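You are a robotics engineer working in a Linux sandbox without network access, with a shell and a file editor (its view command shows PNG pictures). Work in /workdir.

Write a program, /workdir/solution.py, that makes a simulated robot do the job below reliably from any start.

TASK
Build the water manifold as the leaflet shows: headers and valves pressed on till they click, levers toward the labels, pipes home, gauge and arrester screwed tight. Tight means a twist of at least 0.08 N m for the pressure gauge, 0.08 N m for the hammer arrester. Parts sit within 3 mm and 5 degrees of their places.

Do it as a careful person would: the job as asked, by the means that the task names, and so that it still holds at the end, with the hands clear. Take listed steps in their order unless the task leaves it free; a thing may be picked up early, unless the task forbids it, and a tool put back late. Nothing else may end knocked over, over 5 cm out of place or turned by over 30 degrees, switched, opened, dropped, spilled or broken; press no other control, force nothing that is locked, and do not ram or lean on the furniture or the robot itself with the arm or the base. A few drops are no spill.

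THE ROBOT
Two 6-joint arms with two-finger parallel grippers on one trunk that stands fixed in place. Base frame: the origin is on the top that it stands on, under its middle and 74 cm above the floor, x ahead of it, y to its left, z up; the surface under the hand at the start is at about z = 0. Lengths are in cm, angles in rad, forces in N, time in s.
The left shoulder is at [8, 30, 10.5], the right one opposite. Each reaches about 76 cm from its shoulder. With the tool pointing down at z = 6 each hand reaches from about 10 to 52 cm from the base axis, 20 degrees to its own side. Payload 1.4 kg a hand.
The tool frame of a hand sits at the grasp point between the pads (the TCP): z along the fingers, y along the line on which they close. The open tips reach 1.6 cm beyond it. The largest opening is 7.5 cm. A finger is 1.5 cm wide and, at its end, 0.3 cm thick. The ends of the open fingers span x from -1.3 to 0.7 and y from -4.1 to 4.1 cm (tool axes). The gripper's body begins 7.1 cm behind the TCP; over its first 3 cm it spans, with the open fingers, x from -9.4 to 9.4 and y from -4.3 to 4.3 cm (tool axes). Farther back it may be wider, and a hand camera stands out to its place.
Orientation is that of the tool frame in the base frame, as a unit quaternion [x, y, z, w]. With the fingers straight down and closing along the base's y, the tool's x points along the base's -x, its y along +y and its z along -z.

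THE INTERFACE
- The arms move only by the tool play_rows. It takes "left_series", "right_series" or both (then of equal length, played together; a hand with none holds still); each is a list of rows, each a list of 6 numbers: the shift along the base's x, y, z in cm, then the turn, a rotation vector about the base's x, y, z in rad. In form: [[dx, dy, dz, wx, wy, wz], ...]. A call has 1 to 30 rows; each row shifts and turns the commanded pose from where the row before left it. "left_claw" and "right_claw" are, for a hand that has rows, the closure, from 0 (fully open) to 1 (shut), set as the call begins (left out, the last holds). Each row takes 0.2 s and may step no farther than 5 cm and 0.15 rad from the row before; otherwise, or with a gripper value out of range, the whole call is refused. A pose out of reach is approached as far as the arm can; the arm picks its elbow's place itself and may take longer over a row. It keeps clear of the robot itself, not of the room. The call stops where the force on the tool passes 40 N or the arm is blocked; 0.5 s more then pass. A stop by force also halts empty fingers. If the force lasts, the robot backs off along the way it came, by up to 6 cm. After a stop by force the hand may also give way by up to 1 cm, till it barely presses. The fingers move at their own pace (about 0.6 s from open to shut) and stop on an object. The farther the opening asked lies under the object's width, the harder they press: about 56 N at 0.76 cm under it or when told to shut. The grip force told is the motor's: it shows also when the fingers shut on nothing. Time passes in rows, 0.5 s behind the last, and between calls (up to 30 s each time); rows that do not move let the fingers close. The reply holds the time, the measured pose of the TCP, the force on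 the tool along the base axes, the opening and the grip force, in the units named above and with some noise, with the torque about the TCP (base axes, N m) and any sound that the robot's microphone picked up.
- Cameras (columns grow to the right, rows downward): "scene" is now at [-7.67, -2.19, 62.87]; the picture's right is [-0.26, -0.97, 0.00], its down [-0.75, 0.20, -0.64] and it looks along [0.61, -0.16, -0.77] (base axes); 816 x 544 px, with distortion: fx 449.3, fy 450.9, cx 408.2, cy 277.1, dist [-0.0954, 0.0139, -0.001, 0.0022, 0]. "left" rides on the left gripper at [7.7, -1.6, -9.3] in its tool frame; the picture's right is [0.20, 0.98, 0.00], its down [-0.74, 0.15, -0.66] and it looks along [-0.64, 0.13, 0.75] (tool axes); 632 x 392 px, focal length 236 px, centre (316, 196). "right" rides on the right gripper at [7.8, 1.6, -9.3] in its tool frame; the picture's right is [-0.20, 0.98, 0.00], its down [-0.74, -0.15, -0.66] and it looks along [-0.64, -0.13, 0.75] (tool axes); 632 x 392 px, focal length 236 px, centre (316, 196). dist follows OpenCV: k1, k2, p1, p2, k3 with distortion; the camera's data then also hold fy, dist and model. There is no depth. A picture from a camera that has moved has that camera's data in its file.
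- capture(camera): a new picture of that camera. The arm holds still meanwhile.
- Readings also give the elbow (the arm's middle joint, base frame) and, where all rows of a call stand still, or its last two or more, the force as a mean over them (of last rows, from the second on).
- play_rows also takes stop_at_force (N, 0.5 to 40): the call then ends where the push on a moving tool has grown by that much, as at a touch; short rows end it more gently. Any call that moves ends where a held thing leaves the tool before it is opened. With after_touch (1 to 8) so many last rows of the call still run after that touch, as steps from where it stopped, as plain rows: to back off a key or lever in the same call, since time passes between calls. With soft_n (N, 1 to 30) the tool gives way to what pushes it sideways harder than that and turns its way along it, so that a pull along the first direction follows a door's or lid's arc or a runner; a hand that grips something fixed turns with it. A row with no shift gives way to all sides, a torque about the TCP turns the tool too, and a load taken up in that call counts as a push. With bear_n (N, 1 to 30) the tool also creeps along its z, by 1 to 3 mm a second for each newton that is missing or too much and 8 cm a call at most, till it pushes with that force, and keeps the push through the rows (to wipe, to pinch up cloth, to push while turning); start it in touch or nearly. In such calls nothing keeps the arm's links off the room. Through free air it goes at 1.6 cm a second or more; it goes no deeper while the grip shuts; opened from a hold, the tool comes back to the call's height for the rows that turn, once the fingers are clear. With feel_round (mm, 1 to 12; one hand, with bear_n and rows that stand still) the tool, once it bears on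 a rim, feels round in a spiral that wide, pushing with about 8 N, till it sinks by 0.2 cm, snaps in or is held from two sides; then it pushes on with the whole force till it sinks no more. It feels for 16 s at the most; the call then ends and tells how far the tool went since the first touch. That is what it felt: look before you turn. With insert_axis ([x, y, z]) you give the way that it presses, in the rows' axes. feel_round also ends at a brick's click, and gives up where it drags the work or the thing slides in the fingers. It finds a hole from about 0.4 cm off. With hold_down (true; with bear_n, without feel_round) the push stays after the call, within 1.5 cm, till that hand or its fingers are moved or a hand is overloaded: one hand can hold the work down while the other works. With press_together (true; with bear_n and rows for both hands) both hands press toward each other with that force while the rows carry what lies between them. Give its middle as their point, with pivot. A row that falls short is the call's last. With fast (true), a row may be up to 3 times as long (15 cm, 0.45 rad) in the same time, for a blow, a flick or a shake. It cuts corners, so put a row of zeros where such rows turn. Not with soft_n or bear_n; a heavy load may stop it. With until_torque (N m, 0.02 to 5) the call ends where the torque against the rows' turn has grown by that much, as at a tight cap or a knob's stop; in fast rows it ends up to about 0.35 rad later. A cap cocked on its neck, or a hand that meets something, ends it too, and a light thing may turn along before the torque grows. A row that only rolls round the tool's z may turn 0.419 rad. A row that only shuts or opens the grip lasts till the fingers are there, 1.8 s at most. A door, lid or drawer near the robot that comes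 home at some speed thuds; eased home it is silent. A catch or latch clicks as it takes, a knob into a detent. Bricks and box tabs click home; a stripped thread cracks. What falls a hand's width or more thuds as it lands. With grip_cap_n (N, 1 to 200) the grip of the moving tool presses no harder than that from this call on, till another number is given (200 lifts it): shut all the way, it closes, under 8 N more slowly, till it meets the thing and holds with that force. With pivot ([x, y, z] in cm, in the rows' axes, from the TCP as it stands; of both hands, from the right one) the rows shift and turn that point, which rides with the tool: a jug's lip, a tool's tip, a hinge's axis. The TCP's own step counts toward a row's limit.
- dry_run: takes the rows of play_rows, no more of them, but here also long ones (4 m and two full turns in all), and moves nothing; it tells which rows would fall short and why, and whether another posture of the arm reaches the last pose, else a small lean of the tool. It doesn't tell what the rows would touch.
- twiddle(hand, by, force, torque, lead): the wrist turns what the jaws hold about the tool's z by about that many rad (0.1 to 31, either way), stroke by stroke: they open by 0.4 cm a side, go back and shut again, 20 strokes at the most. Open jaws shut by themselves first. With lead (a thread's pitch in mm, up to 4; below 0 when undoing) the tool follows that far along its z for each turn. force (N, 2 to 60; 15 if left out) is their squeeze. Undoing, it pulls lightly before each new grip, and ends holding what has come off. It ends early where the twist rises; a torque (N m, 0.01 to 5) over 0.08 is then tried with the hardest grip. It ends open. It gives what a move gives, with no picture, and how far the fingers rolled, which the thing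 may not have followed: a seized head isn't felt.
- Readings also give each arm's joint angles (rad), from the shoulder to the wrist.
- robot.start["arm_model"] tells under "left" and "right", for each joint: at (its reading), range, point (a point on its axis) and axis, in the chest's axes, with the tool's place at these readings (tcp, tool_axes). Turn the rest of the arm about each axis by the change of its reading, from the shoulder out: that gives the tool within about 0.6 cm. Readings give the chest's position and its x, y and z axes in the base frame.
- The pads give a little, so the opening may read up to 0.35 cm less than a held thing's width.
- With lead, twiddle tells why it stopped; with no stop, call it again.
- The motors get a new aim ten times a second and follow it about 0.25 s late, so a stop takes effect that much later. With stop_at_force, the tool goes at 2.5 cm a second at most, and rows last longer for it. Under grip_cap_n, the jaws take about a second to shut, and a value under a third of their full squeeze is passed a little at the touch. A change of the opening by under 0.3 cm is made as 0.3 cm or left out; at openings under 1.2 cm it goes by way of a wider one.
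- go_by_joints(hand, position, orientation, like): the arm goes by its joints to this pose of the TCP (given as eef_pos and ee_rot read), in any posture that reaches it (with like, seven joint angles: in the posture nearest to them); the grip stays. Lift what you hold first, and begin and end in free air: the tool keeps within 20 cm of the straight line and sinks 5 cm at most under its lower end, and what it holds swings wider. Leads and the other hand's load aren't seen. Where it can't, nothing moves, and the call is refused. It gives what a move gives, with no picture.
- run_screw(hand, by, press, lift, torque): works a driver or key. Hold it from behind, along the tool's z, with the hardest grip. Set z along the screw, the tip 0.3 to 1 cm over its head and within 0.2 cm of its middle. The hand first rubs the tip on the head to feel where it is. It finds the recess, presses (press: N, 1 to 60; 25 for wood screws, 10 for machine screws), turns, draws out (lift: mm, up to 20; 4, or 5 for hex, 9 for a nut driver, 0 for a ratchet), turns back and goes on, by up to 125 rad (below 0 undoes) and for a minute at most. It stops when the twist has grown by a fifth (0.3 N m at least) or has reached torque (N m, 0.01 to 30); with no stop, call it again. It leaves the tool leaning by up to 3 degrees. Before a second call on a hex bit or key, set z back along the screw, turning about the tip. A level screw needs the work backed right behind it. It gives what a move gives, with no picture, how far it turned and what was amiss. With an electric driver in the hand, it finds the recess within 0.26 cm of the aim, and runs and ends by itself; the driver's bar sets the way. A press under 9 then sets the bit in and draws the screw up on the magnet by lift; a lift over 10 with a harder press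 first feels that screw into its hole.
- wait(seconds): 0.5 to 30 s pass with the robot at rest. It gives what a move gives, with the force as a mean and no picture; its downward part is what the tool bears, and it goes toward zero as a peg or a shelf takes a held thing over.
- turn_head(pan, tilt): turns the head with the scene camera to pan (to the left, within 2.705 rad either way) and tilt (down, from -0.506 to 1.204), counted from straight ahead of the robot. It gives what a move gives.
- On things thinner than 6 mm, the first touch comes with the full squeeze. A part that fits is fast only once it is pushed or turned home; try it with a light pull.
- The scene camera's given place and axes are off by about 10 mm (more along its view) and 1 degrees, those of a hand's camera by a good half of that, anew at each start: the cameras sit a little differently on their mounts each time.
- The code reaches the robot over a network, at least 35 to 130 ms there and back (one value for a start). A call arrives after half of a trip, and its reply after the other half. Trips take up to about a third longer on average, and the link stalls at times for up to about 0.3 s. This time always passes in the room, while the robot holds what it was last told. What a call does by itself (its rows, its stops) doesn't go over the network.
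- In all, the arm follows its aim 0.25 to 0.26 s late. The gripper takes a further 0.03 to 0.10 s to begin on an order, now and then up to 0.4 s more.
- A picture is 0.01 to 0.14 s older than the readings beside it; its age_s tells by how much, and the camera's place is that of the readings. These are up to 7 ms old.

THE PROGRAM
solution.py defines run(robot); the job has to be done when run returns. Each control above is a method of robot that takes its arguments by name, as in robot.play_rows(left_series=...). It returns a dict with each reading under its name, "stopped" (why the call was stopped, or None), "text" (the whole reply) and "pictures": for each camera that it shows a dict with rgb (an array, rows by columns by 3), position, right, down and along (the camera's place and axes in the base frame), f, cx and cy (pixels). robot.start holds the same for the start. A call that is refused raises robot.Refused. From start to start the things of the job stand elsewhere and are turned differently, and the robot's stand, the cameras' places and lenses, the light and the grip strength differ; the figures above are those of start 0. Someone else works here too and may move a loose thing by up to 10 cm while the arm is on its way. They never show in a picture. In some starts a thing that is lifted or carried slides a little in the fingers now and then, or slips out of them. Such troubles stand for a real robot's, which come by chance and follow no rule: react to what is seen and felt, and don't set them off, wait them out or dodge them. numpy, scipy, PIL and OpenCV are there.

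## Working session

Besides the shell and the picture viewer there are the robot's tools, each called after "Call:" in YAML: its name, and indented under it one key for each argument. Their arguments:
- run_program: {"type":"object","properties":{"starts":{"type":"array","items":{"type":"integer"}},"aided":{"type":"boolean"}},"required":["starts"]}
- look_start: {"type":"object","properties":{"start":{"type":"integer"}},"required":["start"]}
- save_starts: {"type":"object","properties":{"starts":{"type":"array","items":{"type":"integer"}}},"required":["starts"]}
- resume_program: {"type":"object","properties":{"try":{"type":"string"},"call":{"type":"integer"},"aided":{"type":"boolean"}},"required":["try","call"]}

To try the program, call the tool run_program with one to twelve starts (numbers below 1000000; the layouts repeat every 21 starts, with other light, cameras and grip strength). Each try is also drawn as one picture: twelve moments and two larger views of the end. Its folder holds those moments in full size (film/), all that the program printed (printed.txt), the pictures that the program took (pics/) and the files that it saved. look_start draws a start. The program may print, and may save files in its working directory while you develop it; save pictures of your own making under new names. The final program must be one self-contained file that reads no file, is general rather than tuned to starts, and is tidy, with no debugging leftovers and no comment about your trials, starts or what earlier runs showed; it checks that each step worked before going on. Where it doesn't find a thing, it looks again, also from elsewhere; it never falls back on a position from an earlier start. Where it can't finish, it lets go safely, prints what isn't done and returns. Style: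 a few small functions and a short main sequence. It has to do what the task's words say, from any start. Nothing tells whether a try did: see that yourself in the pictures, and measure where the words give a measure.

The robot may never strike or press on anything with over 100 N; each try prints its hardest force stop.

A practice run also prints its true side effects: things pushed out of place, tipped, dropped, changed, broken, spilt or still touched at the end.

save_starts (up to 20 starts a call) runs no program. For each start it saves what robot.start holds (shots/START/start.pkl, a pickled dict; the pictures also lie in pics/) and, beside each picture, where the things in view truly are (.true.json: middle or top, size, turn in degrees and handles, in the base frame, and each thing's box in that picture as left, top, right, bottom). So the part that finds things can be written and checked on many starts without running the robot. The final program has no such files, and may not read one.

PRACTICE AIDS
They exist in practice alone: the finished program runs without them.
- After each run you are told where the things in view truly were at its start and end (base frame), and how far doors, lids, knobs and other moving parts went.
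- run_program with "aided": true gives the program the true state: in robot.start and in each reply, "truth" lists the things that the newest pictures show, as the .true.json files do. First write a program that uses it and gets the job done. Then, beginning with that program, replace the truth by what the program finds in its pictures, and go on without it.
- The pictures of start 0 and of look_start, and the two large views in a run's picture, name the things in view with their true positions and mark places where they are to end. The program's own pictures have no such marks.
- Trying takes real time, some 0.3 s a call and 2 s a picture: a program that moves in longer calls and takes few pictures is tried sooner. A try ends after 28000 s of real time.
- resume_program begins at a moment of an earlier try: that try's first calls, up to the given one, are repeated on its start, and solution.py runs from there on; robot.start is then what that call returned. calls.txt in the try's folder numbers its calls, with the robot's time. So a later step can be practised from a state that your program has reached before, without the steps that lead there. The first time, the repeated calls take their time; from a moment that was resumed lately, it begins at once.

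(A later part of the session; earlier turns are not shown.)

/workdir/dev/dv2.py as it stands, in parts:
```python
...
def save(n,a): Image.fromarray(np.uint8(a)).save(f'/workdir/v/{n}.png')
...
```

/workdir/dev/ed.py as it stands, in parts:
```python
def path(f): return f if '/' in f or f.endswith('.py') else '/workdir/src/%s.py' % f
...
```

View /tmp/stops032.png

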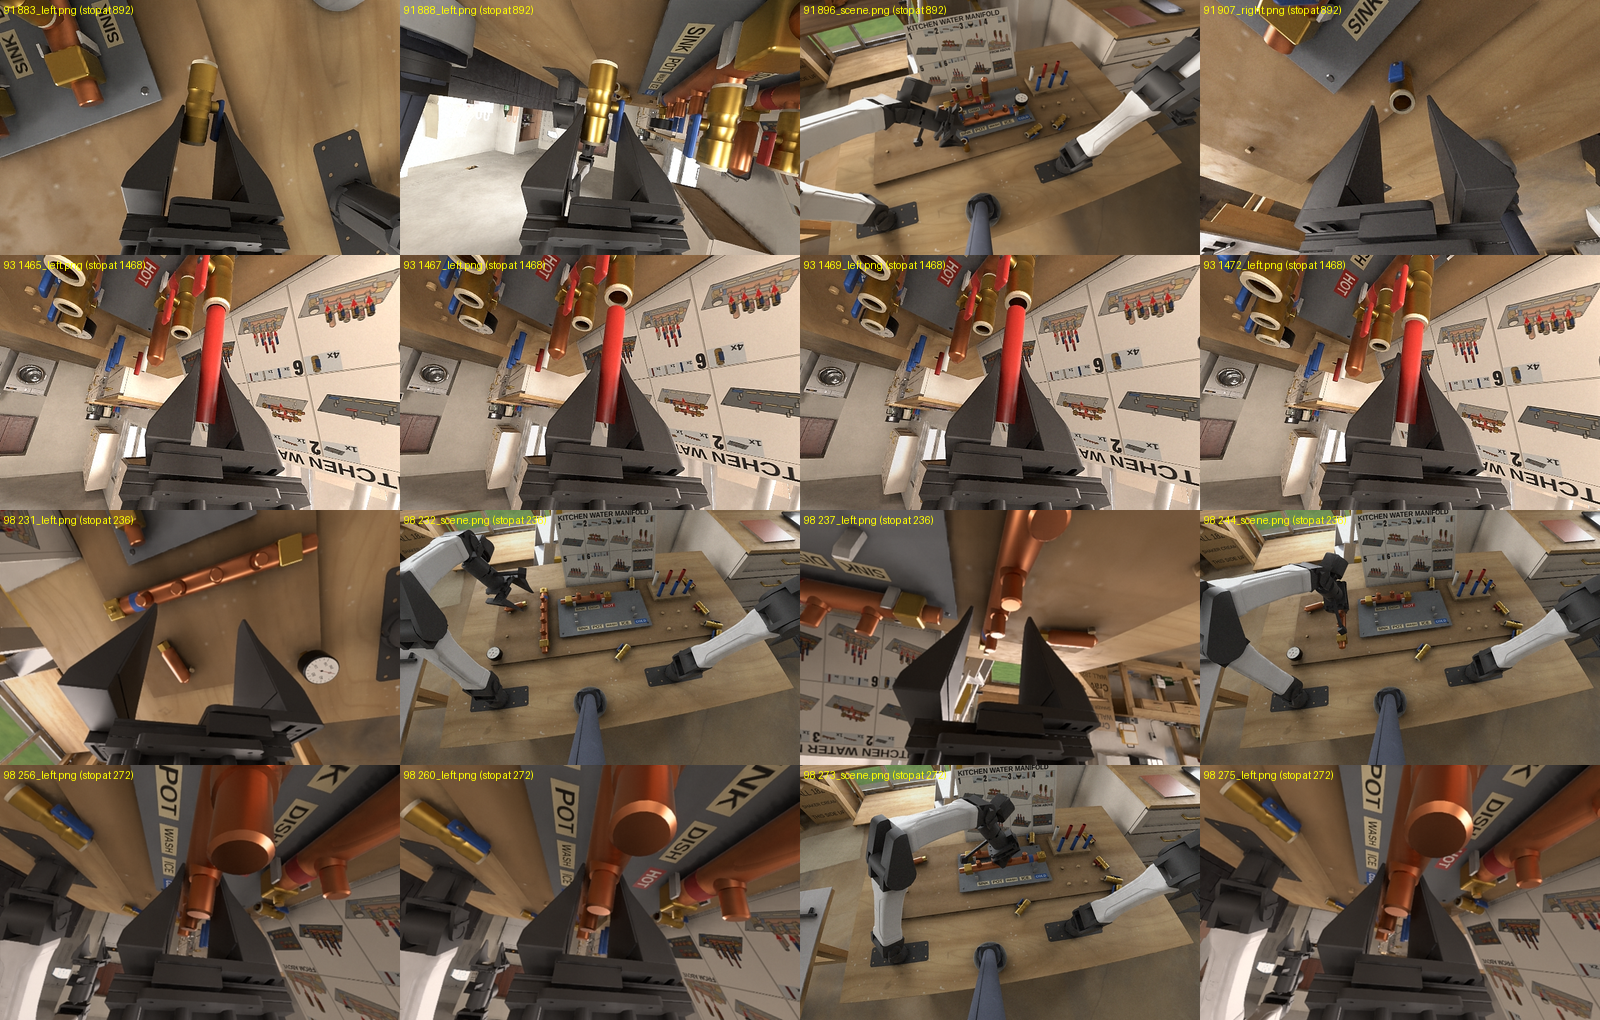

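```bash
cd /workdir; python - <<'EOF'
from PIL import Image, ImageDraw
import glob,os
def near(s,call,before,after):
    fs=sorted((int(os.path.basename(f).split('_')[0]),f) for f in glob.glob('runs/032_start%d/pics/*.png'%s))
    fs=[f for n,f in fs if n>0]
    caps=[int(l.split()[0]) for l in open('runs/032_start%d/calls.txt'%s) if l.split()[3]=='capture']
    print(s,len(fs),len(caps)); assert len(fs)==len(caps)
    z=list(zip(caps,fs))
    return [f for f in z if f[0]<call][-before:]+[f for f in z if f[0]>=call][:after]
rows=[(91,893),(93,1469),(98,237),(98,273)]
W=Image.new('RGB',(1600,4*255))
for r,(s,c) in enumerate(rows):
    for k,(n,f) in enumerate(near(s,c,2,2)):
        im=Image.open(f).convert('RGB').resize((400,255),Image.LANCZOS)
        ImageDraw.Draw(im).text((4,4),'%d call %d %s (stop at %d)'%(s,n,os.path.basename(f),c-1),fill=(255,255,0)); W.paste(im,(400*k,255*r))
W.save('/tmp/stops032b.png')
EOF
```

```text
91 287 287
93 416 416
98 297 297
98 297 297
```

View /tmp/stops032b.png

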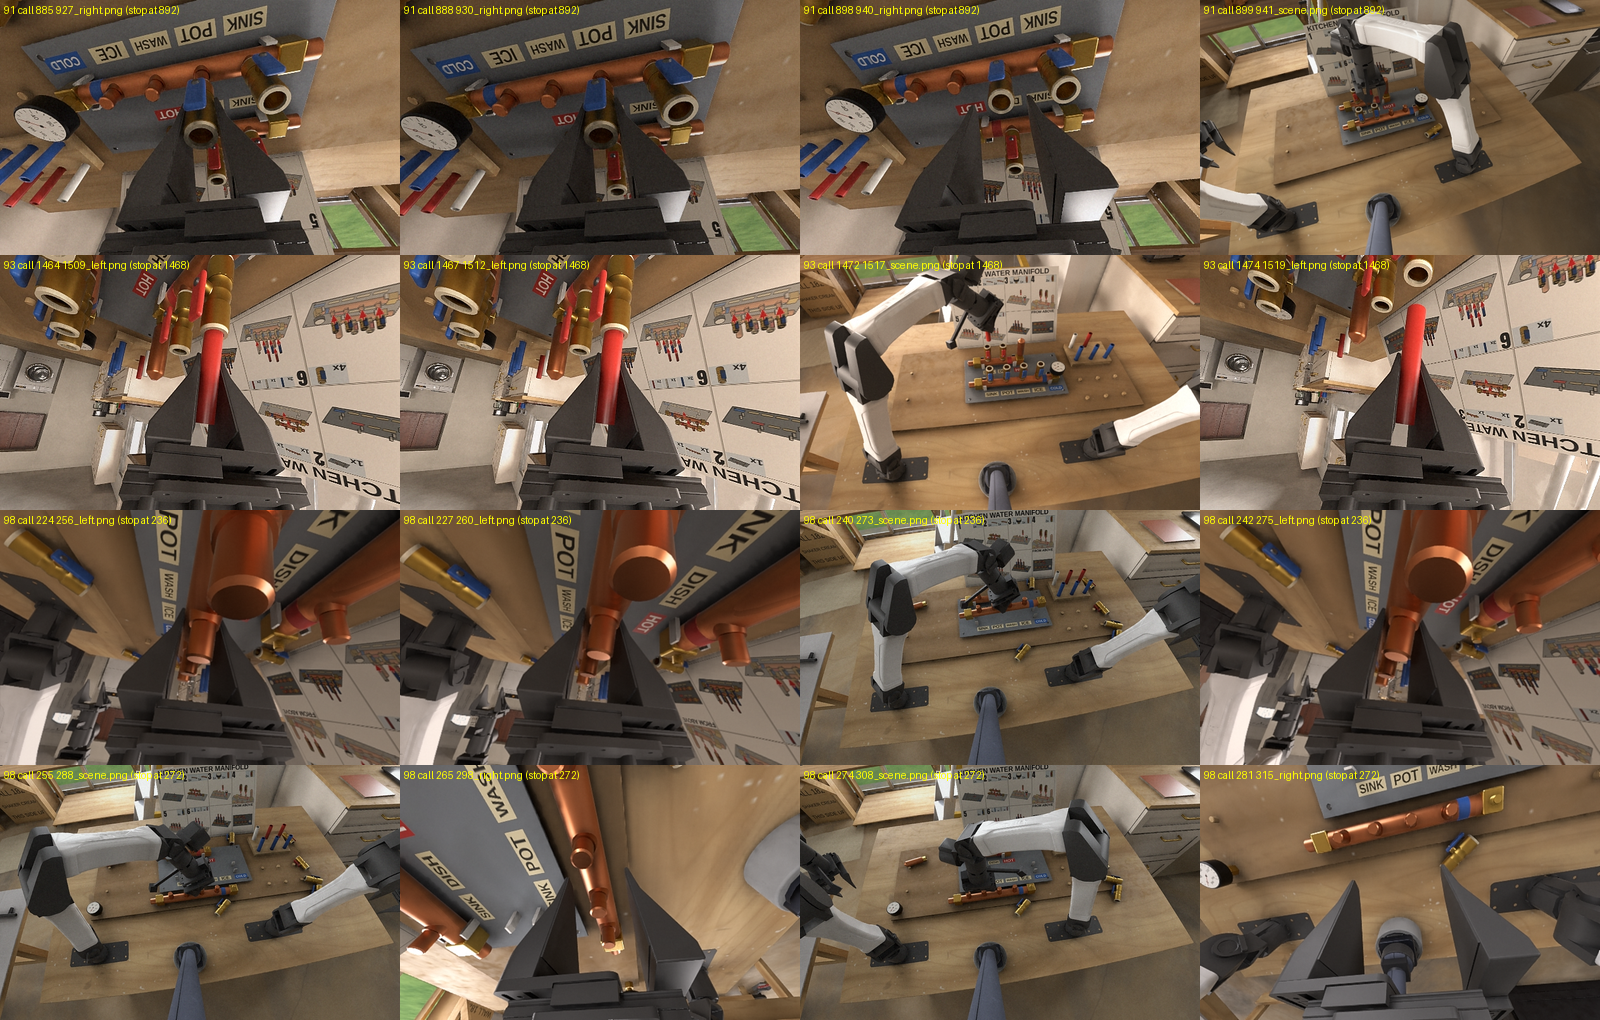

